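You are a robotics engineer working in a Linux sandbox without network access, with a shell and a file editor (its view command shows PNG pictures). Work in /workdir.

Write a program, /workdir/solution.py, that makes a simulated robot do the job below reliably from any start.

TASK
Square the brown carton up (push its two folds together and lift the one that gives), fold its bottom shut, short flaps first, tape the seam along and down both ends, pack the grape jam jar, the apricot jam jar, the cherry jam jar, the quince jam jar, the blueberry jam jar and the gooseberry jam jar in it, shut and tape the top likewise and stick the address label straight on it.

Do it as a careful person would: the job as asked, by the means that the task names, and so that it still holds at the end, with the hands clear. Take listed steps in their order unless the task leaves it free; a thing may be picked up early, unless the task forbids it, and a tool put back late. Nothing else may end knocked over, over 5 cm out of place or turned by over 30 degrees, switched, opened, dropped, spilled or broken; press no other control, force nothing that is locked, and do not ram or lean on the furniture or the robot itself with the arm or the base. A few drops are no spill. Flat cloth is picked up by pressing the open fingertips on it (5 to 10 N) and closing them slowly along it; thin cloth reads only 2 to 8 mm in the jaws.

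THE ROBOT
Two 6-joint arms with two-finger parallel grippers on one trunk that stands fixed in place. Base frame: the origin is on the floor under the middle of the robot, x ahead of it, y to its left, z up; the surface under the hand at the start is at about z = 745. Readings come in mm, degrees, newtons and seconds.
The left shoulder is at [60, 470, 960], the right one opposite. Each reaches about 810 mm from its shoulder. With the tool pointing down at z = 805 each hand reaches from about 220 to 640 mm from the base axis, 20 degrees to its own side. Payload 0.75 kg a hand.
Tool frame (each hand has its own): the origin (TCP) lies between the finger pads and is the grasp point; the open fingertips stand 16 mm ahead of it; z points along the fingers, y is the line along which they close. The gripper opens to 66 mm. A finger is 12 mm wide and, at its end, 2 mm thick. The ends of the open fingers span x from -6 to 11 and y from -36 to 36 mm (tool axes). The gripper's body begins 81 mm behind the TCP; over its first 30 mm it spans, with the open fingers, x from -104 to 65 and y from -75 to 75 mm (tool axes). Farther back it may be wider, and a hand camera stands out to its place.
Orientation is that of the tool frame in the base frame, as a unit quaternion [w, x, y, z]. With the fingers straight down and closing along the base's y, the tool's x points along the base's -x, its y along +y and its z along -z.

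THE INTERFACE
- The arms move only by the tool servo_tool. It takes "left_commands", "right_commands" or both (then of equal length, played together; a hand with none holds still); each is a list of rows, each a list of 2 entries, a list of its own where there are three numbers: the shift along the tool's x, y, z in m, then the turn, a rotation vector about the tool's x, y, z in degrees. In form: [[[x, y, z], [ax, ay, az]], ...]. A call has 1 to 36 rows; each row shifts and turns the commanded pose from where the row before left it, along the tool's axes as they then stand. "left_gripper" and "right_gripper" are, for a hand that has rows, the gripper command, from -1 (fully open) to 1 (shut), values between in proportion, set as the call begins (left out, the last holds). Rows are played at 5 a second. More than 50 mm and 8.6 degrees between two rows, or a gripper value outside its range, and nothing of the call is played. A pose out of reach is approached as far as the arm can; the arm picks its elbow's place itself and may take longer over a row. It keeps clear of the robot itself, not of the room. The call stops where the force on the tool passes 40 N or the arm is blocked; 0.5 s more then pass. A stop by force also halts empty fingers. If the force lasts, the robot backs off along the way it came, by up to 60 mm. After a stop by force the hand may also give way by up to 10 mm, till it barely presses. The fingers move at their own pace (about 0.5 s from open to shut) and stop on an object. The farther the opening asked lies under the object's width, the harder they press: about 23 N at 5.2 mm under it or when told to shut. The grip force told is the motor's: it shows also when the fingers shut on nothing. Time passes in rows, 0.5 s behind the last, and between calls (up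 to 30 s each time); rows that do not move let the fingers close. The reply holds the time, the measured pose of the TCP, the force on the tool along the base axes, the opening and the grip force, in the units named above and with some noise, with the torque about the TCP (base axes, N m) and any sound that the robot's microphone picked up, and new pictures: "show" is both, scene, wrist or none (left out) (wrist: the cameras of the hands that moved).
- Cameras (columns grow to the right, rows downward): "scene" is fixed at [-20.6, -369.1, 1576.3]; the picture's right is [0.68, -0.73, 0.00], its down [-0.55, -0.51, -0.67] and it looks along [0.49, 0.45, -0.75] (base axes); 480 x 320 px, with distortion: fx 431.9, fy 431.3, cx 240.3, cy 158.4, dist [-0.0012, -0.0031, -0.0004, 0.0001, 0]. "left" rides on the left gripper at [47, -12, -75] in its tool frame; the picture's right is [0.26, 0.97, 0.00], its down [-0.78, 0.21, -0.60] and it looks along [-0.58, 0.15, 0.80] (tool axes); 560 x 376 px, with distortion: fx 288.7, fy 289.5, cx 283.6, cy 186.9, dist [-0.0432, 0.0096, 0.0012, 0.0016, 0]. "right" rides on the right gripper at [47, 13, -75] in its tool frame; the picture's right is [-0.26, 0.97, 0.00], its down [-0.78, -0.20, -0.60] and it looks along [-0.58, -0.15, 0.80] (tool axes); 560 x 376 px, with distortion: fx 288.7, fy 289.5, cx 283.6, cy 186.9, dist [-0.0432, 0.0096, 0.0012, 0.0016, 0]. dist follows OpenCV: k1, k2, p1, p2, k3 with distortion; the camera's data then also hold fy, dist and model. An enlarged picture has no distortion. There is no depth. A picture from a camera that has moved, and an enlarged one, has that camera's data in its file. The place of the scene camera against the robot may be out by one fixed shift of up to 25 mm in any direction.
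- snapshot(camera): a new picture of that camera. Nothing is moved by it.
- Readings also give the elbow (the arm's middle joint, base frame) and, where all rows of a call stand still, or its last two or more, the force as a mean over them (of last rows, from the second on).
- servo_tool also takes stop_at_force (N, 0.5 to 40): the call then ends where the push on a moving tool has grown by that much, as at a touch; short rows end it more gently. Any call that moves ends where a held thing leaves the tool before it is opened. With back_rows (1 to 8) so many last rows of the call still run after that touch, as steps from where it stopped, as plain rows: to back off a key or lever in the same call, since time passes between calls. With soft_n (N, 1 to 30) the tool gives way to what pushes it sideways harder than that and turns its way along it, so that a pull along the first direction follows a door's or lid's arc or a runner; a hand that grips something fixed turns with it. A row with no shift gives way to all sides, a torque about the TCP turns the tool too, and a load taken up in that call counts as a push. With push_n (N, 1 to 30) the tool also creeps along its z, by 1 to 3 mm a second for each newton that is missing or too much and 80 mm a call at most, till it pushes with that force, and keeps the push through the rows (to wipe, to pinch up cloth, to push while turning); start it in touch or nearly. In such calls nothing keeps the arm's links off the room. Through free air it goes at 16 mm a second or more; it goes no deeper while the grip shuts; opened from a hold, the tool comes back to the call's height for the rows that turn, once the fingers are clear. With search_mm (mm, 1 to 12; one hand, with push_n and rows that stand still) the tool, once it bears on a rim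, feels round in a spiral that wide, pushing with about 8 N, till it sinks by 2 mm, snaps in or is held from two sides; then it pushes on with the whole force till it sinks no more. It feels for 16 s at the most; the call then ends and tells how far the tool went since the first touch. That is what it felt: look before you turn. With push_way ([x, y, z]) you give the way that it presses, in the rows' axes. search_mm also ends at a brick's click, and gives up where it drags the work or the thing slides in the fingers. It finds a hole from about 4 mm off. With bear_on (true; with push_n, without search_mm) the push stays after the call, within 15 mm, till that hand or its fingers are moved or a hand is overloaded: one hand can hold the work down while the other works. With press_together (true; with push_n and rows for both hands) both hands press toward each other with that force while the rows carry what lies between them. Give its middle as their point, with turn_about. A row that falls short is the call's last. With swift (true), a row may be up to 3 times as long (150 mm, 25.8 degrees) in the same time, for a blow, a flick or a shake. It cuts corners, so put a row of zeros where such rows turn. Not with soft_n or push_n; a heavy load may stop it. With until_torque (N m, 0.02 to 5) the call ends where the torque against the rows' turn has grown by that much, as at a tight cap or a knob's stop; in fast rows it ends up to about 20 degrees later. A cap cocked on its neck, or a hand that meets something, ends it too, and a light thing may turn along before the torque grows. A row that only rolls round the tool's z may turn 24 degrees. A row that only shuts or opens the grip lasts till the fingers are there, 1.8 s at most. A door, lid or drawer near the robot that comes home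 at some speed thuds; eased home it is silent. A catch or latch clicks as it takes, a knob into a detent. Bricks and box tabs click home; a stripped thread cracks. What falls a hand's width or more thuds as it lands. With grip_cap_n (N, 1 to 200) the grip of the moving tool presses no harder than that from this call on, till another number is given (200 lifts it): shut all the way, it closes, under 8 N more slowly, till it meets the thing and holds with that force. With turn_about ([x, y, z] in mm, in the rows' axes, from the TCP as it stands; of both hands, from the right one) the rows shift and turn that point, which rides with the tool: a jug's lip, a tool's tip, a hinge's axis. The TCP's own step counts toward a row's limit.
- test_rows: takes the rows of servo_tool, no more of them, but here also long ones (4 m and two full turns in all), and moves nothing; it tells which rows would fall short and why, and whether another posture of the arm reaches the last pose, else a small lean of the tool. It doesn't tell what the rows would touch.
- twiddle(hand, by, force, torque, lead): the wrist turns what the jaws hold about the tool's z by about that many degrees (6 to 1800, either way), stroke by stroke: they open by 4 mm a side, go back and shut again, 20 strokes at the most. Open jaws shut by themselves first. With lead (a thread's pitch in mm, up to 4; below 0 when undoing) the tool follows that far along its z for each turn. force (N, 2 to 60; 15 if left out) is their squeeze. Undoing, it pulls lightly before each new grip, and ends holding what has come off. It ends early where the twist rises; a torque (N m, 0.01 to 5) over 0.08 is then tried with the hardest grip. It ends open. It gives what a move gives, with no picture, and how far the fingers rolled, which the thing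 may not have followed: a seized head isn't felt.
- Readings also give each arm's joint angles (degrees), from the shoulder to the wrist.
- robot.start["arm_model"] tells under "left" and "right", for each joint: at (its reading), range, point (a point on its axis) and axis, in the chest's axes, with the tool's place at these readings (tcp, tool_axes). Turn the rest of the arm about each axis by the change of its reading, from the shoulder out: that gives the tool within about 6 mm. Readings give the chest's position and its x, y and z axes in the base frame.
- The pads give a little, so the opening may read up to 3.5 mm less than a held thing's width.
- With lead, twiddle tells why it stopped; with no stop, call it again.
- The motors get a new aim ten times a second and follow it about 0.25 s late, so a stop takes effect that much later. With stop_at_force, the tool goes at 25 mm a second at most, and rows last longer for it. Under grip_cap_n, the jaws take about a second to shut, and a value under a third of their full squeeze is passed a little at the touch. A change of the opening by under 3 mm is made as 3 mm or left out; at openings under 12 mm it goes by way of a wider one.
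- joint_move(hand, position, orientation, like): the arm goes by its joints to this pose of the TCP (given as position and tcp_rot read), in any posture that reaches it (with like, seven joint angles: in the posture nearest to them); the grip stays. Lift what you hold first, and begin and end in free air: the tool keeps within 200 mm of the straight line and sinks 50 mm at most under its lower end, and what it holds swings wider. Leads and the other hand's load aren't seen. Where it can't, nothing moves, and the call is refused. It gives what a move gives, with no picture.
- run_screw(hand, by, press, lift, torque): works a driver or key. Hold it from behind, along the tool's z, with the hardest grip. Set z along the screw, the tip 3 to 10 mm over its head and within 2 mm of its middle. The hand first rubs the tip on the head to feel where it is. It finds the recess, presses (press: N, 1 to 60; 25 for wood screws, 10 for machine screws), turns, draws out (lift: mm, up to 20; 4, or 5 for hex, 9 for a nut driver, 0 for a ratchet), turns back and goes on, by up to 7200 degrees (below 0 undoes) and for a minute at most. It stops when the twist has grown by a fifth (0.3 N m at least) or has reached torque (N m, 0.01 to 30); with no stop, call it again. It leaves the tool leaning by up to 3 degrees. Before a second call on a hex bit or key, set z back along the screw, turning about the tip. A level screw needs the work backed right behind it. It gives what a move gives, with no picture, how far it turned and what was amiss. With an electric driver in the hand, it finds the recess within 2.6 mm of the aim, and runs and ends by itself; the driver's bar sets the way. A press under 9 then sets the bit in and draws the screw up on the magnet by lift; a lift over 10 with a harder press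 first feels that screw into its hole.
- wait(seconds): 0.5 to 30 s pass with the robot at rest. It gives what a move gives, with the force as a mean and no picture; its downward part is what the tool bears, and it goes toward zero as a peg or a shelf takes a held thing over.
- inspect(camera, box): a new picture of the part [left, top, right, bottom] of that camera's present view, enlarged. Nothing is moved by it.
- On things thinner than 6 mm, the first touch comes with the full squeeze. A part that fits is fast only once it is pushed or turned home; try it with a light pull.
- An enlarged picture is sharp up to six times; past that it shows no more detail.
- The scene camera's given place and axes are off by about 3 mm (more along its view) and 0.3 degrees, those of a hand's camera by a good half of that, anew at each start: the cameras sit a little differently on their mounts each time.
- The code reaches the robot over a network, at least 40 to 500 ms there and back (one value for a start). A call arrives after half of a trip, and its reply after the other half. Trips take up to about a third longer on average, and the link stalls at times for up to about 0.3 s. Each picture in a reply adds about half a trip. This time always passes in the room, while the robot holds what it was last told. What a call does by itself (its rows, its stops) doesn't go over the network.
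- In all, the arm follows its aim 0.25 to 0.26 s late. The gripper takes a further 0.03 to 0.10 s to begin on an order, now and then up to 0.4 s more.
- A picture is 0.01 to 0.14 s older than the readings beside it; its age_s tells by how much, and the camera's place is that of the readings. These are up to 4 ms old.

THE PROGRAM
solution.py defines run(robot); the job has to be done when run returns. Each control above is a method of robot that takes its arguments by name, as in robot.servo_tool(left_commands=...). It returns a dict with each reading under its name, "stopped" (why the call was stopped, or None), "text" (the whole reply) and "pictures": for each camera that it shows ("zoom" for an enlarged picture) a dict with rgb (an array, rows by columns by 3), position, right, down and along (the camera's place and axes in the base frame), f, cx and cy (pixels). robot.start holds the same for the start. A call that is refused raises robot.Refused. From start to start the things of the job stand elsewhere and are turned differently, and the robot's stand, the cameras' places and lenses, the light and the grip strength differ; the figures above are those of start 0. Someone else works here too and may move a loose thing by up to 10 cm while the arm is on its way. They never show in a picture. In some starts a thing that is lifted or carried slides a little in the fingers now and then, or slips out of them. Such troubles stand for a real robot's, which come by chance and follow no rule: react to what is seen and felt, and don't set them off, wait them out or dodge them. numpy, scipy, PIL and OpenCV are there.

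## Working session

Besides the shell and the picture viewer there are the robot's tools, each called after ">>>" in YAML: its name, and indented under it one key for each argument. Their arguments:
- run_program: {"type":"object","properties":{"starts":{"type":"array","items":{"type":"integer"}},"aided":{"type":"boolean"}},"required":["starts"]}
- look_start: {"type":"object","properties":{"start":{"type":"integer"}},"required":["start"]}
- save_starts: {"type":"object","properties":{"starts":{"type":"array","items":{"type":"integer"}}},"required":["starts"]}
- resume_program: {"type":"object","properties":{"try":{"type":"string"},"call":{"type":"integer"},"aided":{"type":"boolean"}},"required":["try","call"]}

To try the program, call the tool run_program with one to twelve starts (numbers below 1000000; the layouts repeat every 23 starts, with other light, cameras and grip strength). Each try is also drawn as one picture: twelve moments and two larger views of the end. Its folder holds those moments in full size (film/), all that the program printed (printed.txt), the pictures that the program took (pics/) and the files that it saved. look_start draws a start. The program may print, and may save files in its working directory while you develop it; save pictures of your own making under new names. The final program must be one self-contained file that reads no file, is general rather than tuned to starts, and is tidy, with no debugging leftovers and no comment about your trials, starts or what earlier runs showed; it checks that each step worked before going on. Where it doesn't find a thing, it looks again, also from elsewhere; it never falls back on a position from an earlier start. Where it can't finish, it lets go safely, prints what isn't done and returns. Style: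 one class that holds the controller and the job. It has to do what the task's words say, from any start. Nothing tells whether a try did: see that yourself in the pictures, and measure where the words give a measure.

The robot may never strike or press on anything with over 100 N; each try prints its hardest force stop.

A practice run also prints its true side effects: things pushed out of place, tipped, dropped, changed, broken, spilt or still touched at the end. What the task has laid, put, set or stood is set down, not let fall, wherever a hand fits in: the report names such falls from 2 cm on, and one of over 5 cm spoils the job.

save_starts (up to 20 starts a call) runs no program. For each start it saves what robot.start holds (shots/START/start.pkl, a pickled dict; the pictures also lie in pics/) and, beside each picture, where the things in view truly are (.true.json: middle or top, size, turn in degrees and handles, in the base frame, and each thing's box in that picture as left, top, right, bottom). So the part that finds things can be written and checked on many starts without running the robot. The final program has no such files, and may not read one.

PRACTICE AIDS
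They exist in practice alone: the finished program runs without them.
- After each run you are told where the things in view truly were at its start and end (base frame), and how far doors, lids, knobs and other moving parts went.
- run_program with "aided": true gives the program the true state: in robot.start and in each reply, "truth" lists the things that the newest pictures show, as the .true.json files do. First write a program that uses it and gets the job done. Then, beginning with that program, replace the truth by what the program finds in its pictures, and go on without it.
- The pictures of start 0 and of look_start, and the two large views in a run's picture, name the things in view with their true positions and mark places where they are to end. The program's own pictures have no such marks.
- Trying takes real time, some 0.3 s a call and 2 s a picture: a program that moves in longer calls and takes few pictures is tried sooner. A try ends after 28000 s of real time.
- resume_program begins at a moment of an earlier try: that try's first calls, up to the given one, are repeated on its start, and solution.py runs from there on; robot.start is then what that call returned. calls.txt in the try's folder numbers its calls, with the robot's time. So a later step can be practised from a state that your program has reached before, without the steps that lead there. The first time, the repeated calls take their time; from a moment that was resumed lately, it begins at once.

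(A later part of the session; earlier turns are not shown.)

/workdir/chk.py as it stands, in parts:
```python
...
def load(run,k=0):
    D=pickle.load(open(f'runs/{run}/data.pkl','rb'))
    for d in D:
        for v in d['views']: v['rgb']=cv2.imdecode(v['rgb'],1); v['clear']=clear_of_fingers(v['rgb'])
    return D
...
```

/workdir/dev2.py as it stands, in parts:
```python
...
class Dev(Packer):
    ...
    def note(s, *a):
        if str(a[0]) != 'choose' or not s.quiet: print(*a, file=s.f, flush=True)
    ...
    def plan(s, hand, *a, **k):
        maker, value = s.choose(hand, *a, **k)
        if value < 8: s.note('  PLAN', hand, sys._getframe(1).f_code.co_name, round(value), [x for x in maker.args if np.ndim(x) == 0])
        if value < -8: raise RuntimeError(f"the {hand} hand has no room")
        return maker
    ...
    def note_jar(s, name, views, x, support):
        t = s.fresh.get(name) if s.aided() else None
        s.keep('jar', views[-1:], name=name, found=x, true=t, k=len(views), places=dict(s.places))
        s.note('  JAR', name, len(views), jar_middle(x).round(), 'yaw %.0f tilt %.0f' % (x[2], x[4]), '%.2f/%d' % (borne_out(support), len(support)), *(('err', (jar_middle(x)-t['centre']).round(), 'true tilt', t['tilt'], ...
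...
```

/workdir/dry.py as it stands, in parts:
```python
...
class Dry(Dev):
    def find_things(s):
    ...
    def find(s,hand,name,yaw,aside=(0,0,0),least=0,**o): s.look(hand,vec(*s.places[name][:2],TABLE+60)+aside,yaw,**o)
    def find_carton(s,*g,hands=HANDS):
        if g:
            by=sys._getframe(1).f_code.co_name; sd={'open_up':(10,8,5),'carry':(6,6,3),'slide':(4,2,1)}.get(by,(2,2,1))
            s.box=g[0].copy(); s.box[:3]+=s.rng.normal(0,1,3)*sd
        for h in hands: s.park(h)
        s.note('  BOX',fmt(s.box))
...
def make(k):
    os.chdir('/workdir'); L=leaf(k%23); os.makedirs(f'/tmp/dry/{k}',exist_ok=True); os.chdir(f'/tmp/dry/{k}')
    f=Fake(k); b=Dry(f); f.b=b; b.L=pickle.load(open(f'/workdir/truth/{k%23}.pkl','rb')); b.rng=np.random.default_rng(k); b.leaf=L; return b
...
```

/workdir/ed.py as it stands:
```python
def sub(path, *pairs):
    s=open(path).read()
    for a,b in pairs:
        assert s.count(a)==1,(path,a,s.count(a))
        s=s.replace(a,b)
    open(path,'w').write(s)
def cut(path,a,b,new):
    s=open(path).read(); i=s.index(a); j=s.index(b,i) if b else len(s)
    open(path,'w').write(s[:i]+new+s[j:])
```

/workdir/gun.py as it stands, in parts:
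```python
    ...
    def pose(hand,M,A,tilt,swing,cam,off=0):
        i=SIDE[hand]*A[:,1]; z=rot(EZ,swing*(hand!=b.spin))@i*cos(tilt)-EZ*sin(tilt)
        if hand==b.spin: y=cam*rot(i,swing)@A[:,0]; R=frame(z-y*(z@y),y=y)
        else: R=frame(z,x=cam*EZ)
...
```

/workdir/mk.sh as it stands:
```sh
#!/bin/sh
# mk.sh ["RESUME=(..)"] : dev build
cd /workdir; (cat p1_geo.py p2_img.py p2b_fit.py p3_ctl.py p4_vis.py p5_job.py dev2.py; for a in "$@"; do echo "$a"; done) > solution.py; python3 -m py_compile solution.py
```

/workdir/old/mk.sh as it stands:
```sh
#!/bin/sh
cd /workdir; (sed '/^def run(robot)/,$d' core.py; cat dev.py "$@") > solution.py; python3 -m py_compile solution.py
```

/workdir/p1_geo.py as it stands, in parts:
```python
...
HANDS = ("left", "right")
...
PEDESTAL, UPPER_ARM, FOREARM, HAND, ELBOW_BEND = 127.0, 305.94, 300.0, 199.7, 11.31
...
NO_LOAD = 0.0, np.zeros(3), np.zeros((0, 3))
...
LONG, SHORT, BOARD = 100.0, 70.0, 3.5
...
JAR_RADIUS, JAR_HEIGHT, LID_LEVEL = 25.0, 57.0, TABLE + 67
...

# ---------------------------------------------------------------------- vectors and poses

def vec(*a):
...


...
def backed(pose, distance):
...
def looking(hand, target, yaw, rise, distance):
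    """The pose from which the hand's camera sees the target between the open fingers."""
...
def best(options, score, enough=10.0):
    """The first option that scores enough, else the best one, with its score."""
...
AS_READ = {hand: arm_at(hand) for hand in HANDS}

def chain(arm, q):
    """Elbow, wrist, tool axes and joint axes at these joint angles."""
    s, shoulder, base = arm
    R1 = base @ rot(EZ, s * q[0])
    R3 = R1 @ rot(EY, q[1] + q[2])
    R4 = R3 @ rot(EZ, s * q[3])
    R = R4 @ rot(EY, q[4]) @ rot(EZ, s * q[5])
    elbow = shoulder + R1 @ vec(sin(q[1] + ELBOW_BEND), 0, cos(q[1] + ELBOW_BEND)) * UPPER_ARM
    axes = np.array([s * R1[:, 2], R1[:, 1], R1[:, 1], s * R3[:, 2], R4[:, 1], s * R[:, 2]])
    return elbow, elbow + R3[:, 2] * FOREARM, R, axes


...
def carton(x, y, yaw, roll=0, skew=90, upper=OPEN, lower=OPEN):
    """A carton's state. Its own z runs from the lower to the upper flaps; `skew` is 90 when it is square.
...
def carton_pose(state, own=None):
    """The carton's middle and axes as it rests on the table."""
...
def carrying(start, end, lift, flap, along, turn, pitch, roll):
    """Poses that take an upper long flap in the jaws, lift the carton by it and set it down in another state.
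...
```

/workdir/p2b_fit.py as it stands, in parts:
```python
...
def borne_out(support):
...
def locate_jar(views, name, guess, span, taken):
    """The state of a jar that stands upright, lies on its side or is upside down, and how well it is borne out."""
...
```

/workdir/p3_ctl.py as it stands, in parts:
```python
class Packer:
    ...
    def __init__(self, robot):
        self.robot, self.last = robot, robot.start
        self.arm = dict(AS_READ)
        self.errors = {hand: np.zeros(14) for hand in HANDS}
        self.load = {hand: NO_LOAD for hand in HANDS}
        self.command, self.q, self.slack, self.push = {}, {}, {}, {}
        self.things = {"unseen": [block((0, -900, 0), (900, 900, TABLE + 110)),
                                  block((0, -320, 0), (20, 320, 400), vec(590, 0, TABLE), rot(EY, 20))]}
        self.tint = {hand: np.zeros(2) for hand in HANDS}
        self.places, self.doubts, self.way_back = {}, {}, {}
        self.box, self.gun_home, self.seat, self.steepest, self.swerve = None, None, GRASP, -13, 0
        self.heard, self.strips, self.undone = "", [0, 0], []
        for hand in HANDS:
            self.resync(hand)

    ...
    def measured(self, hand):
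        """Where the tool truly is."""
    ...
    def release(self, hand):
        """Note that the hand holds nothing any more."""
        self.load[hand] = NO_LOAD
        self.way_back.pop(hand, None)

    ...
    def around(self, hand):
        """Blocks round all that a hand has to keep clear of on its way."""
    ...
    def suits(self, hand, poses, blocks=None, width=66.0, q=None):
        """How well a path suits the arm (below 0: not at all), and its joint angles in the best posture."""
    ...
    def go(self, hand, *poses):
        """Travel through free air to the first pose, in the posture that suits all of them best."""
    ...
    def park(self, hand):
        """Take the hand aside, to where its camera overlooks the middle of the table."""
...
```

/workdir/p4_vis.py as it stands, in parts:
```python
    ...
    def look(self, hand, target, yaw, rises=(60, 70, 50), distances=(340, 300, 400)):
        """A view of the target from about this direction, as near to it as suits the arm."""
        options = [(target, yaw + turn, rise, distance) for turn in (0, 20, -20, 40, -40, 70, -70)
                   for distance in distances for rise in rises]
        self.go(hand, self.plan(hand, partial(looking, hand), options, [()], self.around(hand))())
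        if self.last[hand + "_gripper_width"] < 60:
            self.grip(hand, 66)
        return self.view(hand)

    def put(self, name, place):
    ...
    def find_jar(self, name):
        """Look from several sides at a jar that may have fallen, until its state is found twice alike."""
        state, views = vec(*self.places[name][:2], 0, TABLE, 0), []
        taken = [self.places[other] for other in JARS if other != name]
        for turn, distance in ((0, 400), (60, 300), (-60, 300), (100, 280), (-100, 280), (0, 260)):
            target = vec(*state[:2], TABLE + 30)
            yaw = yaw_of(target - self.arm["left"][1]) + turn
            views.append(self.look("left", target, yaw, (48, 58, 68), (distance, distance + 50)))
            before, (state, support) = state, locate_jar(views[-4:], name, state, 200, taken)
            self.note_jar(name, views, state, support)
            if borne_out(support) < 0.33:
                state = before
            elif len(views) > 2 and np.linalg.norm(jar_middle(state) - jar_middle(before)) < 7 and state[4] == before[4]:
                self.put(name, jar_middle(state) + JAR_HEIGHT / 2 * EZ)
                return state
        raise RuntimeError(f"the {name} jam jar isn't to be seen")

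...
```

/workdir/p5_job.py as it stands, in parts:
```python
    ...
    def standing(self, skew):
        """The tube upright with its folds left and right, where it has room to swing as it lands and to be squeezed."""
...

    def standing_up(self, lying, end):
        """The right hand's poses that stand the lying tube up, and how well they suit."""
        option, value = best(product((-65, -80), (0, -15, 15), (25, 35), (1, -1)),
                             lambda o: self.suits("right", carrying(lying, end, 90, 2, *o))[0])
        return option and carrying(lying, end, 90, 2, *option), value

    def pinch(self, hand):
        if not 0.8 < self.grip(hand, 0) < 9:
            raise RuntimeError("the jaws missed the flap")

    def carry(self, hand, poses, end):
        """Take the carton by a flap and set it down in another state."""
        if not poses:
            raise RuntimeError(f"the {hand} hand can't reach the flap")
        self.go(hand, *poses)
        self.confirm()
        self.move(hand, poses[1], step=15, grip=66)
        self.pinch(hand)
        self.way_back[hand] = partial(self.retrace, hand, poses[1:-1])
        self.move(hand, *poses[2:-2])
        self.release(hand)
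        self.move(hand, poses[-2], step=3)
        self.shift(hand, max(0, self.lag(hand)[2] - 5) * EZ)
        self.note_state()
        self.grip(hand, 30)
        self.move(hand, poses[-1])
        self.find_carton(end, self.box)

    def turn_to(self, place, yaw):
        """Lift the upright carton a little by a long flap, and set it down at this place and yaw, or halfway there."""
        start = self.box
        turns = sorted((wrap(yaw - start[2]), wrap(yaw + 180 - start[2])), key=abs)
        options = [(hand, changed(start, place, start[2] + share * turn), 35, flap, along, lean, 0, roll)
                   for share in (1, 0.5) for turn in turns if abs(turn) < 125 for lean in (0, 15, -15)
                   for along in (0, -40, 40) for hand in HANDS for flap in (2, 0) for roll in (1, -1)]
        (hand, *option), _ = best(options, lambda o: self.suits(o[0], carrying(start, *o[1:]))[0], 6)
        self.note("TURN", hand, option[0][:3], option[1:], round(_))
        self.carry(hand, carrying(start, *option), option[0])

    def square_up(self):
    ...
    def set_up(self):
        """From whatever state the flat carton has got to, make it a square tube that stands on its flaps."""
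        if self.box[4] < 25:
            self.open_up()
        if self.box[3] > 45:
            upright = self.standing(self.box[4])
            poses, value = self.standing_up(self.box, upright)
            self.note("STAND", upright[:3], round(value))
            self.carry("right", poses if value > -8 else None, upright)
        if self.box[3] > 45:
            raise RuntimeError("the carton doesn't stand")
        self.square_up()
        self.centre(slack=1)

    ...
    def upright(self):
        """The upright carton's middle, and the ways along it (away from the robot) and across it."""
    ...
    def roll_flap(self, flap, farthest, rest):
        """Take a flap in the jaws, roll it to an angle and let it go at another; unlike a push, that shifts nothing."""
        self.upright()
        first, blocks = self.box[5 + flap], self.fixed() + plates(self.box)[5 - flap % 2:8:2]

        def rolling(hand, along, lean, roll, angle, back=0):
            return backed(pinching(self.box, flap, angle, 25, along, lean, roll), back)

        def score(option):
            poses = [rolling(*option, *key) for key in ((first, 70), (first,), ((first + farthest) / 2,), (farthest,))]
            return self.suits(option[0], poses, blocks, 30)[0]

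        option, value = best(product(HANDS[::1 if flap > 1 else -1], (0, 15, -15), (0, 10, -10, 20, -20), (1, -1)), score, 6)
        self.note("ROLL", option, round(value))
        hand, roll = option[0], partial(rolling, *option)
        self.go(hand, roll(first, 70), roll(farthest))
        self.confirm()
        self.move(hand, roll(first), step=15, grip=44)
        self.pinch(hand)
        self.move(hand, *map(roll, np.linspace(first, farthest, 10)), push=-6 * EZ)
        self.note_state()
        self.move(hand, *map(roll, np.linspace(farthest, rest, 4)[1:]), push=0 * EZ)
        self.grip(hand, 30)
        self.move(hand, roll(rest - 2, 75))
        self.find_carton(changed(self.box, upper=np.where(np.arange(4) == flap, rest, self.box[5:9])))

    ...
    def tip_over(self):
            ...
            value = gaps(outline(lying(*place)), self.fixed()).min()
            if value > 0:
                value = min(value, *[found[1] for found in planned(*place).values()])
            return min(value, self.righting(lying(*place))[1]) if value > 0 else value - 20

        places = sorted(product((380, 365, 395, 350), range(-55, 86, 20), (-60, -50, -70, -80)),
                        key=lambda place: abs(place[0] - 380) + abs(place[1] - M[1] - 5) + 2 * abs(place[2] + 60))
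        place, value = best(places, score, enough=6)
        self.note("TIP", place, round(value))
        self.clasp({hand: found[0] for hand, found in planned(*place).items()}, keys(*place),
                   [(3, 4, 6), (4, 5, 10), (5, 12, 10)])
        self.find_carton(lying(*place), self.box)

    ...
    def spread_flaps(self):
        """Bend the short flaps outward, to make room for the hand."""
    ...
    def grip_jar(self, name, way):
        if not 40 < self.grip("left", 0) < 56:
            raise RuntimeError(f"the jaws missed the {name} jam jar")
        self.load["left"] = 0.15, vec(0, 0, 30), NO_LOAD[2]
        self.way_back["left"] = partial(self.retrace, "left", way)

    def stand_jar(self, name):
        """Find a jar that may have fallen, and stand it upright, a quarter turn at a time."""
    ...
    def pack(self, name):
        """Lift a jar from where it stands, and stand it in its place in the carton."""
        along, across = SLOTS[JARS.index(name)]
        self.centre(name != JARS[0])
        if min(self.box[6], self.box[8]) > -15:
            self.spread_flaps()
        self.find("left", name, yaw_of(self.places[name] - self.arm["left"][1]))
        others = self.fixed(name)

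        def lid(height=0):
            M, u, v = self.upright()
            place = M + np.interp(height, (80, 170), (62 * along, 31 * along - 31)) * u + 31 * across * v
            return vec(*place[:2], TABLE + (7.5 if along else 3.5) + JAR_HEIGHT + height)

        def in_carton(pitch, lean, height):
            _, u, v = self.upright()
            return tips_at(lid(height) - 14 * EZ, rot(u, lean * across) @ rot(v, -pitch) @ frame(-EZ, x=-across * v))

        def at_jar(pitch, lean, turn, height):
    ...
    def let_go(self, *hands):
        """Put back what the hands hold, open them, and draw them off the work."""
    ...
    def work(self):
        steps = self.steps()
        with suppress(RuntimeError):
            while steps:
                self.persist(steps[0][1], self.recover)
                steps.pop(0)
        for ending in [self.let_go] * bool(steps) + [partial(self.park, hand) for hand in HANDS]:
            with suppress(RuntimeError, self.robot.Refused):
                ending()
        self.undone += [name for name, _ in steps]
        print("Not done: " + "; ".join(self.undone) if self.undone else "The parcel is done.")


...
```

```bash
cd /workdir && grep -n "TROUBLE" runs/128_start0/log.txt | cut -c1-160 | head -4; n=$(grep -n "TROUBLE" runs/128_start0/log.txt | head -1 | cut -d: -f1); sed -n "$((n-12)),$((n+3))p" runs/128_start0/log.txt | cut -c1-170; cat dry.py | cut -c1-250
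```

```text
121:TROUBLE stand_jar:2257/find_jar:1387/look:1317/go:1234 the left arm finds no free way call 111
130:TROUBLE stand_jar:2257/find_jar:1387/look:1317/go:1234 the left arm finds no free way call 118
137:TROUBLE stand_jar:2257/find_jar:1387/look:1317/go:1234 the left arm finds no free way call 124
144:TROUBLE stand_jar:2257/find_jar:1387/look:1317/go:1234 the left arm finds no free way call 130
.101 p turn_jar:2236 |l [272 312 795] e[-0.5 0.4 -1.1] F[0 1 -5] w66
.102 p settle:1091 |l [273 312 796] e[0.8 0.5 0.1] F[1 1 2] w66
.103 p turn_jar:2238 |l [274 284 768] e[0.3 0.9 0.5] F[0 1 -2] w66
.104 p grip_jar:2249 |l [275 284 768] e[1.3 0.8 0.4] F[0 1 1] w49
.105 p turn_jar:2240 |l [263 328 789] e[-1 1.1 0.6] F[-1 2 -1] w49
.106 p turn_jar:2241 |l [263 328 777] e[-0.8 0.3 3.2] F[-2 2 6] w49
.107 p turn_jar:2244 |l [264 327 776] e[0 -0.6 2.2] F[0 1 2] w66
.108 p turn_jar:2245 |l [267 279 823] e[0.5 0.8 0.1] F[1 0 -1] w66
  MEANT [264. 325. 745.] yaw -87 tilt 180
.109 s look:1317 |l [224 464 995] e[2.8 -0.9 0.6] F[6 -1 2] w66
.110 s look:1317 |l [144 482 1022] e[2.5 0.8 1.8] F[4 -1 4] w66
.111 s look:1317 |l [114 468 1020] e[1.2 1.3 1.5] F[3 0 4] w66
TROUBLE stand_jar:2257/find_jar:1387/look:1317/go:1234 the left arm finds no free way call 111
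MOVED apricot [348.0, 392.0, 783.0] [260.0, 327.0, 773.0] 179.0 124.0 call 112
  state none
.113 p let_go:2421 |l [113 468 1020] e[0.9 1 1.2] F[2 0 2] w66
"""kinematic dry run of the dev build on layouts"""
import pickle,os,sys,time,numpy as np
os.environ['OMP_NUM_THREADS']='1'
sys.path.insert(0,'/workdir')
from solution import *
import solution as S
class Fake:
    dry=True
    class Refused(Exception): pass
    def __init__(s,k): s.start=pickle.load(open(f'/workdir/shots/0/start.pkl','rb')); s.r=dict(s.start); s.b=None
    def reply(s,**a):
        b=s.b; st=[f.name for f in traceback.extract_stack()]
        for h in HANDS:
            p,R=fk(AS_READ[h],b.q[h]); x,y,z,w=Rotation.from_matrix(R).as_quat()
            s.r.update({h+'_position':p,h+'_tcp_rot':[w,x,y,z],h+'_joint angles':np.insert(b.q[h],2,0)})
            if h+'_gripper' in a: s.r[h+'_gripper_width']=max(33*(1-a[h+'_gripper']),3 if 'pinch' in st else 48 if 'grip_jar' in st else 20 if 'take_gun' in st else 3)
        return dict(s.r,stopped=None,text='',pictures={},heard='ripsnap')
    def __getattr__(s,k): return s.reply
class Dry(Dev):
    def find_things(s):
        T=s.L; r=s.rng; off=r.normal(0,3,2); N=lambda c: vec(*c[:2])+off
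        for n in JARS: s.put(n,vec(*N(T[n]['centre']),LID_LEVEL))
        g=T['red tape gun']; s.put('tape gun',vec(*N(g['handles'][0]),g['yaw']))
        g=T['address label']; s.put('label',vec(*N(g['centre']),g['yaw']+90))
        g=T['jam jar board']; s.put('board',vec(*N(g['centre']),g['yaw']+90))
        s.put('leaflet',s.leaf); s.things.pop('unseen')
        s.box=true_state(T,carton(400,0,T['brown carton']['yaw'],90,2))[0]; s.box[:2]+=off; s.box[5:]=0; s.note('FLAT',s.box[:5])
        for h in HANDS: s.park(h)
    def find(s,hand,name,yaw,aside=(0,0,0),least=0,**o): s.look(hand,vec(*s.places[name][:2],TABLE+60)+aside,yaw,**o)
    def find_carton(s,*g,hands=HANDS):
        if g:
            by=sys._getframe(1).f_code.co_name; sd={'open_up':(10,8,5),'carry':(6,6,3),'slide':(4,2,1)}.get(by,(2,2,1))
            s.box=g[0].copy(); s.box[:3]+=s.rng.normal(0,1,3)*sd
        for h in hands: s.park(h)
        s.note('  BOX',fmt(s.box))
    def confirm(s,*h,**k): return s.box
    def confirm_thing(s,h,n): return s.places[n]
    def see_gun(s): pass
    def taped(s):
        M,u,v=s.upright()
        for hand in HANDS: end=SIDE[hand]*u; s.look(hand,M+50*EZ+80*end,yaw_of(-end)-30*SIDE[hand],(45,55),(280,240)); s.park(hand)
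        return True
    def labelled(s): s.lab=getattr(s,'lab',0)+1; return s.lab>1
    def aided(s): return False
    def mark(s,n): pass
    def bear(s,*a,**k): return np.zeros(3)
def leaf(k):
    if not os.path.exists(f'/workdir/truth/leaf{k}.pkl'):
        import vt; V,T=vt.surv(k); x,sup=locate(V[::2],'white',leaflet_shape,vec(630,0,0),(20,20,8),120,range(-24,25,6)); pickle.dump(x,open(f'/workdir/truth/leaf{k}.pkl','wb'))
    return pickle.load(open(f'/workdir/truth/leaf{k}.pkl','rb'))
def make(k):
    os.chdir('/workdir'); L=leaf(k%23); os.makedirs(f'/tmp/dry/{k}',exist_ok=True); os.chdir(f'/tmp/dry/{k}')
    f=Fake(k); b=Dry(f); f.b=b; b.L=pickle.load(open(f'/workdir/truth/{k%23}.pkl','rb')); b.rng=np.random.default_rng(k); b.leaf=L; return b
def one(k):
    t=time.time(); b=make(k); sys.stdout=open('/dev/null','w')
    try: b.work(); o='end'
    except Exception as e: o='' if 'until' in repr(e) else f'FAIL {b.stage}: {e!r} '+'/'.join(f'{x.name}:{x.lineno}' for x in traceback.extract_tb(e.__traceback__)[-3:])
    log=open('log.txt').read().split('\n'); out=[]
    for l in log:
        w=l.split()
        if not w: continue
        if w[0]=='TROUBLE': out.append('!'+w[1].split('/')[-2].split(':')[0]+'/'+w[1].split('/')[-1].split(':')[0])
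        elif w[0]=='WAY': out.append('W')
        elif w[0] in('GOAL','STAND','TURN','SHOVE','ROLL','righting','TIP','LABEL','PACK','SWERVE'): out.append('' if w[0] in('PACK','SWERVE') and float(w[-1])>=2 else w[0][:2]+(w[-1] if float(w[-1])<6 else ''))
        elif w[0]=='PLAN' and float(w[3])<0: out.append(w[2][:6]+w[3])
    return f'{k} {" ".join(out)} {o} {time.time()-t:.0f}s'
if __name__=='__main__':
    from multiprocessing import Pool
    with Pool(2) as p:
        for r in p.imap(one,[int(a) for a in sys.argv[1:]] or range(23)): print(r,flush=True)
```

```bash
cd /workdir && for k in TURN ROLL TIP SHOVE righting STAND PACK LABEL; do echo -n "$k: "; grep -h "^$k" runs/12[0-7]_*/log.txt | awk '{print $NF}' | sort -n | head -8 | tr '\n' ' '; echo; done; grep -n "def note_jar" -A4 dev2.py | head -5 | cut -c1-420
```

```text
TURN: 12 13 14 17 19 22 25 25 
ROLL: -4 -3 -3 -2 -1 -1 -1 0 
TIP: 6 10 11 14 14 14 14 16 
SHOVE: -999 -999 -999 4 4 4 4 13 
righting: 11 13 14 14 14 14 14 14 
STAND: -13 -12 -12 -12 -12 4 5 7 
PACK: 5 5 6 6 6 6 7 7 
LABEL: 2 2 2 3 3 3 3 3 
114:    def note_jar(s, name, views, x, support):
115-        t = s.fresh.get(name) if s.aided() else None
116-        s.keep('jar', views[-1:], name=name, found=x, true=t, k=len(views), places=dict(s.places))
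117-        s.note('  JAR', name, len(views), jar_middle(x).round(), 'yaw %.0f tilt %.0f' % (x[2], x[4]), '%.2f/%d' % (borne_out(support), len(support)), *(('err', (jar_middle(x)-t['centre']).round(), 'true tilt', t['tilt'], t['yaw']) if t else ()))
118-    def note_seat(s, seat, support):
```

```bash
cd /workdir && grep -E "^STAND.* -1[0-9]$" runs/12[0-7]_*/log.txt | cut -c1-100; f=$(grep -lE "^STAND.* -1[0-9]$" runs/12[0-7]_*/log.txt | head -1); grep -vE "^\." $f | cut -c1-170 | sed -n 4,32p; grep -E "^SHOVE.* -999$" runs/12[0-7]_*/log.txt | cut -c1-120
```

```text
runs/125_start120/log.txt:STAND [365.  -55.   63.4] -13
runs/125_start120/log.txt:STAND [365.  -55.   63.6] -12
runs/125_start120/log.txt:STAND [365.  -55.   63.6] -12
runs/125_start120/log.txt:STAND [365.  -55.   63.7] -12
runs/125_start120/log.txt:STAND [365.  -55.   63.5] -12
calibrated 1673 0.61 [[-0.27, -0.39, -0.36, 1.21, 0.21, -1.79, -1.27, 0.21, 0.01, -0.08, -0.07, 0.01, 0.06, 0.47], [0.95, 0.22, 0.11, -3.41, -0.57, 3.04, 1.72, 0.62, -2.1
  BOX 363 -90 y-3.2 r90 k3.4 [0 0 0 0|0 0 0 0] 0.79/222 err -4 -2 0 -0 1 0 0 0 0
== 1 squaring the carton up
MARK 1 call 45 t56 cpu25 mb248
GOAL [367.4 -10.2   5. ] 2
PIN -1 (-80, 47, 45, -1)
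table 2.8
landed 6.7
  BOX 352 -42 y-26.1 r90 k1.1 [0 0 0 0|0 0 0 0] 0.65/465 err 1 -2 -1 -0 -2 -1 -0 -0 1
TROUBLE wrapped:2479/set_up:1666/open_up:1534 the carton stays flat call 85
  state 351 -39 y-25.2 r90 k3.4 [1 0 0 -1|0 0 0 -1] z9 p-3
  BOX 352 -42 y-26.3 r90 k1.4 [0 0 0 0|0 0 0 0] 0.68/198 err 0 -3 -1 -0 -2 -1 0 -0 1
GOAL [367.4 -10.2   5. ] 2
WAY 155 15 [([366.0, -14.0, 6.0], (90, -36, -36))]
  BOX 364 -11 y6.0 r90 k1.7 [0 0 0 0|0 0 0 0] 0.72/244 err -4 -3 0 -0 -1 -1 0 0 1
GOAL [367.4 -10.2   5. ] 2
PIN 1 (-105, 41, 10, 1)
table -0.3
landed 3.4
TROUBLE open_up:1528/move:1007/play:1003/check:972 stopped in row 14 (left hand): the arm was blocked; the commanded pose is now the measured one call 132
  state 313 3 y14.4 r91 k57.3 [0 0 0 2|0 -0 0 0] z69 p2
MOVED jam jar board [343.0, 227.0, 750.0] [342.0, 236.0, 750.0] -71.0 -75.0 call 141
  BOX 343 13 y12.9 r90 k20.9 [2 3 1 -2|1 1 1 -1] 0.66/618 err 0 -3 -0 0 1 3 0 1 -1
STAND [365.  -55.   63.4] -13
TROUBLE wrapped:2479/set_up:1671/carry:1559 the right hand can't reach the flap call 149
  state 342 16 y13.3 r90 k20.6 [2 3 1 -0|1 0 1 0] z28 p-0
  BOX 341 13 y12.7 r90 k20.5 [3 4 0 -2|1 1 1 -1] 0.68/305 err -2 -3 -1 0 -0 0 0 0 -1
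STAND [365.  -55.   63.6] -12
TROUBLE wrapped:2479/set_up:1671/carry:1559 the right hand can't reach the flap call 159
runs/126_start202/log.txt:SHOVE [  8.2  13.    0.  -41.2] (1, 0) -999
runs/126_start202/log.txt:SHOVE [  8.4  13.4   0.  -41.2] (1, 0) -999
runs/126_start202/log.txt:SHOVE [  8.3  13.2   0.  -41.4] (1, 0) -999
```

```bash
cd /workdir && grep -h "TROUBLE" runs/1{19,20,21,22,23,24,25,26}_*/log.txt | grep "isn't where" | sed -E 's/:[0-9]+//g; s/ call.*//; s/wrapped\///' | sort | uniq -c | sort -rn | cut -c1-150; ls -d runs/1{19,20,21,22,23,24,25,26}_* | wc -l; grep -H -B1 -A3 "TROUBLE.*carton isn't where" runs/1{19,20,21,22,23,24,25}_*/log.txt | grep -E "TROUBLE|state|CONF" | sed -E 's/runs.//; s/.log.txt//' | cut -c1-150 | head -40
```

```text
      6 TROUBLE pack/confirm_thing/check_place the apricot isn't where it was
      5 TROUBLE lay_out/slide/confirm/check_place the carton isn't where it was
      3 TROUBLE shut_flaps/crease_short_flaps/confirm/check_place the carton isn't where it was
      3 TROUBLE pack/confirm_thing/check_place the gooseberry isn't where it was
      3 TROUBLE crease_short_flaps/roll_flap/confirm/check_place the carton isn't where it was
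      2 TROUBLE set_up/open_up/confirm/check_place the carton isn't where it was
      2 TROUBLE pack/confirm_thing/check_place the quince isn't where it was
      1 TROUBLE shove/clasp/confirm/check_place the carton isn't where it was
57
119_start13-  CONF 369 -48 y-25.8 r90 k15.2 [0 0 0 0|0 0 0 0] 0.80/36 err 14 -6 -0 0 7 0 0 -1 1
119_start13:TROUBLE lay_out:1398/slide:1456/confirm:1349/check_place:1341 the carton isn't where it was call 211
119_start13-  state 354 -41 y-25.6 r90 k8.5 [-0 -0 1 -1|5 0 1 -4] z14 p-0
120_start54:TROUBLE set_up:1652/open_up:1504/confirm:1360/check_place:1352 the carton isn't where it was call 73
120_start54-  state 369 68 y-1.3 r90 k2.1 [-0 -0 0 -2|0 -0 0 0] z6 p-0
120_start54-  CONF 371 79 y-1.3 r90 k7.4 [0 0 0 0|0 0 0 0] 0.78/80 err 3 12 -1 -0 5 0 0 -0 1
120_start54:TROUBLE set_up:1652/open_up:1494/confirm:1360/check_place:1352 the carton isn't where it was call 106
120_start54-  state 368 67 y-0.8 r90 k2.1 [0 -0 0 -1|0 -0 0 0] z6 p-0
120_start61-  CONF 424 -95 y-4.9 r90 k8.4 [0 0 0 0|0 0 0 0] 0.77/58 err 6 3 1 -0 6 0 0 0 0
120_start61:TROUBLE lay_out:1415/slide:1473/confirm:1360/check_place:1352 the carton isn't where it was call 50
120_start61-  state 419 -99 y-5.6 r90 k2.1 [0 0 0 0|0 0 0 0] z6 p0
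122_start84-  CONF 347 18 y-36.2 r0 k89.4 [3 18 -0 22|90 88 90 87] 0.77/140 err 2 9 -1 0 2 2 -0 8 0
122_start84:TROUBLE shut_flaps:1777/crease_short_flaps:1720/confirm:1361/check_place:1353 the carton isn't where it was call 650
122_start84-  state 345 9 y-35.5 r-0 k87.4 [1 18 -9 22|90 88 90 87] z50 p-0
122_start87:TROUBLE shut_flaps:1777/crease_short_flaps:1720/confirm:1361/check_place:1353 the carton isn't where it was call 231
122_start87-  state 335 -66 y-51.6 r-0 k84.7 [-1 22 1 22|1 4 1 -1] z119 p-0
122_start91-  CONF 338 25 y-36.1 r0 k88.1 [2 19 0 21|90 90 90 89] 0.76/138 err 5 11 -0 0 1 1 -0 9 -0
122_start91:TROUBLE shut_flaps:1777/crease_short_flaps:1720/confirm:1361/check_place:1353 the carton isn't where it was call 652
122_start91-  state 333 14 y-35.8 r-0 k87.4 [2 19 -9 21|90 90 90 90] z50 p-0
125_start143-  CONF 347 -97 y-1.8 r90 k4.4 [0 0 0 0|0 0 0 0] 0.60/63 err -16 -3 0 0 2 0 0 0 0
125_start143:TROUBLE lay_out:1427/slide:1487/confirm:1363/check_place:1355 the carton isn't where it was call 94
125_start143-  state 363 -95 y-2.0 r90 k2.1 [0 0 0 0|-0 -0 0 -0] z6 p-0
125_start97-  CONF 381 -48 y-28.5 r90 k6.2 [0 0 0 0|0 0 0 0] 0.73/51 err 24 -13 -1 -14 2 -1 0 0 1
125_start97:TROUBLE lay_out:1427/slide:1487/confirm:1363/check_place:1355 the carton isn't where it was call 102
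125_start97-  state 357 -35 y-27.9 r104 k3.9 [1 0 -0 -1|1 -0 1 -1] z37 p-3
125_start97-  CONF 381 -36 y-22.3 r90 k6.4 [0 0 0 0|0 0 0 0] 0.74/56 err 23 -10 -1 -14 2 -1 0 0 1
125_start97:TROUBLE lay_out:1427/slide:1487/confirm:1363/check_place:1355 the carton isn't where it was call 147
125_start97-  state 358 -26 y-21.6 r104 k4.0 [1 0 -0 -1|2 -0 -0 -1] z36 p-4
```

```bash
cd /workdir && python3 - <<'E'
from ed import *
sub('p3_ctl.py',
('''        self.places, self.doubts, self.way_back = {}, {}, {}
''','''        self.places, self.doubts, self.way_back, self.jar, self.sought = {}, {}, {}, None, set()
'''),
('''        """Note that the hand holds nothing any more."""
''','''        """Note that the hand holds nothing any more; a jar will be somewhere under it."""
        if hand == "left" and self.jar:
            self.put(self.jar, vec(*self.measured(hand)[0][:2], LID_LEVEL))
            self.jar = None
'''))
sub('p4_vis.py',
('''        options = [(target, yaw + turn, rise, distance) for turn in (0, 20, -20, 40, -40, 70, -70)
                   for distance in distances for rise in rises]
        self.go(hand, self.plan(hand, partial(looking, hand), options, [()], self.around(hand))())
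''','''        poses = [looking(hand, target, yaw + turn, rise, distance) for turn in (0, 20, -20, 40, -40, 70, -70)
                 for distance in distances for rise in rises]
        options = [(pose,) for pose in poses if off_shoulder(hand, pose) > 150]
        self.go(hand, self.plan(hand, lambda pose: pose, options, [()], self.around(hand))())
'''),
('''            before, (state, support) = state, locate_jar(views[-4:], name, state, 200, taken)
            self.note_jar(name, views, state, support)
            if borne_out(support) < 0.33:
''','''            before, (state, sureness) = state, locate_jar(views[-4:], name, state, 100 + 25 * len(views), taken)
            self.note_jar(name, views, state, sureness)
            if sureness < 0.36:
'''))
sub('p1_geo.py',
('''def chain(arm, q):''','''def off_shoulder(hand, pose):
    """How far the hand keeps from the upright through its own shoulder."""
    return min(np.linalg.norm((p - AS_READ[hand][1])[:2]) for p in (pose[0], backed(pose, HAND)[0]))


def chain(arm, q):'''))
sub('dev2.py',("'%.2f/%d' % (borne_out(support), len(support)), *(('err', (jar_middle","'%.2f' % support, *(('err', (jar_middle"),
("[x for x in maker.args if np.ndim(x) == 0]","[x for x in maker.args if np.isscalar(x)]"))
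sub('p5_job.py',
('''        self.load["left"] = 0.15, vec(0, 0, 30), NO_LOAD[2]
''','''        self.jar, self.load["left"] = name, (0.15, vec(0, 0, 30), NO_LOAD[2])
'''),
('''            self.spread_flaps()
        self.find("left"''','''            self.spread_flaps()
        M, K = carton_pose(self.box)
        if name in self.sought and (abs((self.places[name] - M) @ K)[:2] > (LONG, SHORT)).any():
            self.stand_jar(name)
        self.sought.add(name)
        self.find("left"'''),
('''        (hand, *option), _ = best(options, lambda o: self.suits(o[0], carrying(start, *o[1:]))[0], 6)
        self.note("TURN", hand, option[0][:3], option[1:], round(_))
        self.carry(hand, carrying(start, *option), option[0])
''','''        (hand, *option), value = best(options, lambda o: self.suits(o[0], carrying(start, *o[1:]))[0], 6)
        self.note("TURN", hand, option[0][:3], option[1:], round(value))
        require(value > -10, "no hand has room to turn the carton")
        self.carry(hand, carrying(start, *option), option[0])
'''),
('''        self.note("ROLL", option, round(value))
''','''        self.note("ROLL", option, round(value))
        require(value > -12, "no hand has room at the flap")
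'''),
('''        self.note("TIP", place, round(value))
''','''        self.note("TIP", place, round(value))
        require(value > -10, "there is no room to turn the carton over")
'''),
('''        for ending in [self.let_go] * bool(steps) + [partial(self.park, hand) for hand in HANDS]:
            with suppress(RuntimeError, self.robot.Refused):
                ending()
''','''        for hand in HANDS * 2 if steps else ():
            with suppress(RuntimeError, self.robot.Refused):
                self.let_go(hand)
        for hand in HANDS:
            with suppress(RuntimeError, self.robot.Refused):
                require(hand not in self.way_back, f"the {hand} hand still holds something")
                self.park(hand)
'''))
sub('p1_geo.py',('''# ---------------------------------------------------------------------- vectors and poses
''','''def require(condition, trouble):
    if not condition:
        raise RuntimeError(trouble)


# ---------------------------------------------------------------------- vectors and poses
'''))
sub('dry.py',("def find_carton(s,*g,hands=HANDS):","def find_jar(s,n): return vec(*s.places[n][:2],0,LID_LEVEL-5,0)\n    def find_carton(s,*g,hands=HANDS,thorough=0):"))
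E
grep -n -B1 "raise RuntimeError" p[2-5]*.py | grep -cE "^\S+-[0-9]+-\s+if .*:$"; ./mk.sh; cat > t74.py <<'E'
import dry; from solution import *
for k in (5,0,6):
    b=dry.make(k); b.find_things()
    for skew in (28,39):
      up=b.standing(skew); print('layout',k,'skew',skew)
      for yaw in (-20,-5,10,25):
        print(yaw,' | '.join(' '.join('%4d'%max(-99,b.standing_up(carton(x,y,yaw,90,skew),up)[1]) for y in (-110,-60,-10,40,90)) for x in (310,350,390)),flush=True)
E
timeout 500 python3 t74.py
```

```text
26
layout 5 skew 28
-20   -2   -2   -2   -2   -2 |   13   13   13    9    9 |    7   15   10   21   10
-5   12   16   21   12   20 |    8   12   19   24   16 |  -14  -12   -1   11   35
10    0   -4    3   15   37 |  -20  -14  -12   -1   32 |  -27  -19  -13   -2   31
25  -21  -15  -13    3   35 |  -27  -19  -12    4   34 |  -27  -19   -6   10   20
layout 5 skew 39
-20    0    0    0    0    0 |   15   15   15   20   11 |   11   14   14   24   13
-5   19   24   26   16   16 |   15   11   11   24   16 |  -10    0   13   16   35
10    7    9   11   16   47 |  -10   -5    7   10   30 |  -14   -7    2   10   29
25  -10   -5    8   17   39 |  -14   -6    3   11   37 |  -13   -4    6   21   33
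layout 0 skew 28
-20   -2   -2   -4   -8  -11 |   13    9    9    0  -31 |   14   20    8  -13  -31
-5   21   20   20    8    0 |   14   37   35   24   16 |   16   30   31   31   35
10   15   31   31   37   37 |   11   27   27   32   37 |    7    4    5   13   32
25   10   19   20   20   37 |  -10  -12   -8    8   34 |  -18  -18  -13   -1   21
layout 0 skew 39
-20    0    0   -2   -9   -9 |   15   20   19    4  -36 |   11   22   10   -7  -36
-5   23   12   15   11   -2 |   18   42   35   24   16 |   11   53   52   42   35
10   23   12   52   52   49 |   18   37   37   46   43 |   14   11   11   21   36
25   17   12   13   21   46 |    1    2   10   21   39 |  -12   -3    3   13   27
layout 6 skew 28
-20  -28  -34  -34  -34  -99 |  -14  -25  -34  -34  -99 |    0  -11  -34  -99  -99
-5   -1   -1  -10  -34  -99 |    3   -4  -34  -99  -99 |    0   -8  -34  -99  -99
10    2    0   -9  -30  -99 |    0   -3  -18  -99  -99 |  -15   -7  -23  -99  -99
25   -7   -4  -10  -20  -99 |  -15  -11  -14  -99  -99 |  -17  -18  -27  -99  -99
layout 6 skew 39
-20  -23  -37  -37  -37  -37 |  -12  -30  -37  -37  -99 |    5  -12  -28  -37  -99
-5    9    9    9   -4  -37 |   15   12    5  -14  -37 |   15   10   -1  -37  -99
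10   14   16   10   -3  -37 |   18   14    6  -13  -99 |    2    6   -1  -35  -99
25   13   15   11   -3  -32 |    2    4   -5  -12  -99 |   -6  -13  -15  -26  -99
```

```bash
cd /workdir && python3 - <<'E'
from ed import *
cut('p5_job.py','    def standing_up(','    def pinch(','''    def standing_up(self, lying, end, alongs=(-65, -80), turns=(0, -15, 15), pitches=(25, 35)):
        """The right hand's poses that stand the lying tube up, and how well they suit."""
        option, value = best(product(alongs, turns, pitches, (1, -1)),
                             lambda o: self.suits("right", carrying(lying, end, 90, 2, *o))[0])
        return carrying(lying, end, 90, 2, *option), value

''')
sub('p5_job.py',('''            self.note("STAND", upright[:3], round(value))
            self.carry("right", poses if value > -8 else None, upright)
''','''            if value < -3:
                poses, value = self.standing_up(self.box, upright, (-65, -80, -45), (0, -15, 15, -30, 30, 45), (25, 35, 48))
            self.note("STAND", upright[:3], round(value))
            require(value > -10, "the right hand can't reach the flap")
            self.carry("right", poses, upright)
'''),('''        if not poses:
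            raise RuntimeError(f"the {hand} hand can't reach the flap")
''',''))
s=open('t74.py').read().replace("skew),up)","skew),up,(-65, -80, -45), (0, -15, 15, -30, 30, 45), (25, 35, 48))").replace("(5,0,6)","(5,6)").replace("(28,39)","(28,)")
open('t74.py','w').write(s)
E
./mk.sh; timeout 500 python3 t74.py
```

```text
layout 5 skew 28
-20    9    9    3   -2   -2 |   13   13   13    9    9 |    7   15   10   21   10
-5   12   16   21   12   20 |    9   12   12   24   16 |  -10   -5    4   11   35
10   10   11   15   11   37 |  -13   -9    7   16   32 |  -24  -13    2   12   31
25  -14   -9    9   10   35 |  -23  -10    2   16   34 |  -16   -7   12   10   20
layout 6 skew 28
-20  -25  -25  -25  -25  -55 |  -14  -25  -25  -25  -25 |    0  -11  -25  -25  -25
-5    5    0  -10  -25  -25 |    3   -3  -21  -25  -25 |    3    0   -7  -21  -25
10   11   12   20   16    7 |   10   10   13   25   16 |  -14    3    1    3    4
25    4    9   12   10   11 |  -10   -2   -7   -9    3 |  -13  -14  -18  -18   -3
```

```bash
cd /workdir && python3 - <<'E'
import re
from ed import *
s=open('p5_job.py').read()
s=re.sub(r'( +)require\(value > (-\d+), (".*")\)\n',r'\1if value < \2:\n\1    raise RuntimeError(\3)\n',s)
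s=s.replace('''                require(hand not in self.way_back, f"the {hand} hand still holds something")
                self.park(hand)
''','''                if hand not in self.way_back:
                    self.park(hand)
''')
open('p5_job.py','w').write(s)
sub('p1_geo.py',('''def require(condition, trouble):
    if not condition:
        raise RuntimeError(trouble)


''',''))
E
grep -n "require(" p*.py; ./mk.sh "MAXTROUBLE=14"; timeout 570 python3 dry.py 5 18 0 6 9 15 21 2
```

```text
5 GO2 W GO2 W GO2 ST TU RO1 RO1    ri TI ri       RO5 RO1 SW1   LA3 end 55s
18 GO W GO ST3 TU RO1 RO1    ri TI ri       RO5 RO1    LA3 end 14s
0 GO ST TU RO1 RO1    ri TI ri       RO1 RO1    LA3 end 15s
6 GO5 W GO5 ST0 TU TU RO1 RO1 SW0 SW0 SW0 ri TI ri       RO1 RO1    LA5 end 34s
9 GO W GO W GO ST TU TU TU RO1 RO1    ri TI ri  SH3      RO1 RO1    LA3 end 28s
15 GO W GO ST TU RO1 RO1 SW1   ri ri TI ri TU       RO1 RO1    LA2 end 31s
21 GO W GO W GO ST TU TU TU RO1 RO1 SW1   ri ri ri ri TI ri       RO5 RO1    LA3 end 20s
2 GO W GO ST TU TU RO1 RO1    ri TI ri  SH3      RO1 RO1 SW1 SW1 SW1 LA1 end 30s
```

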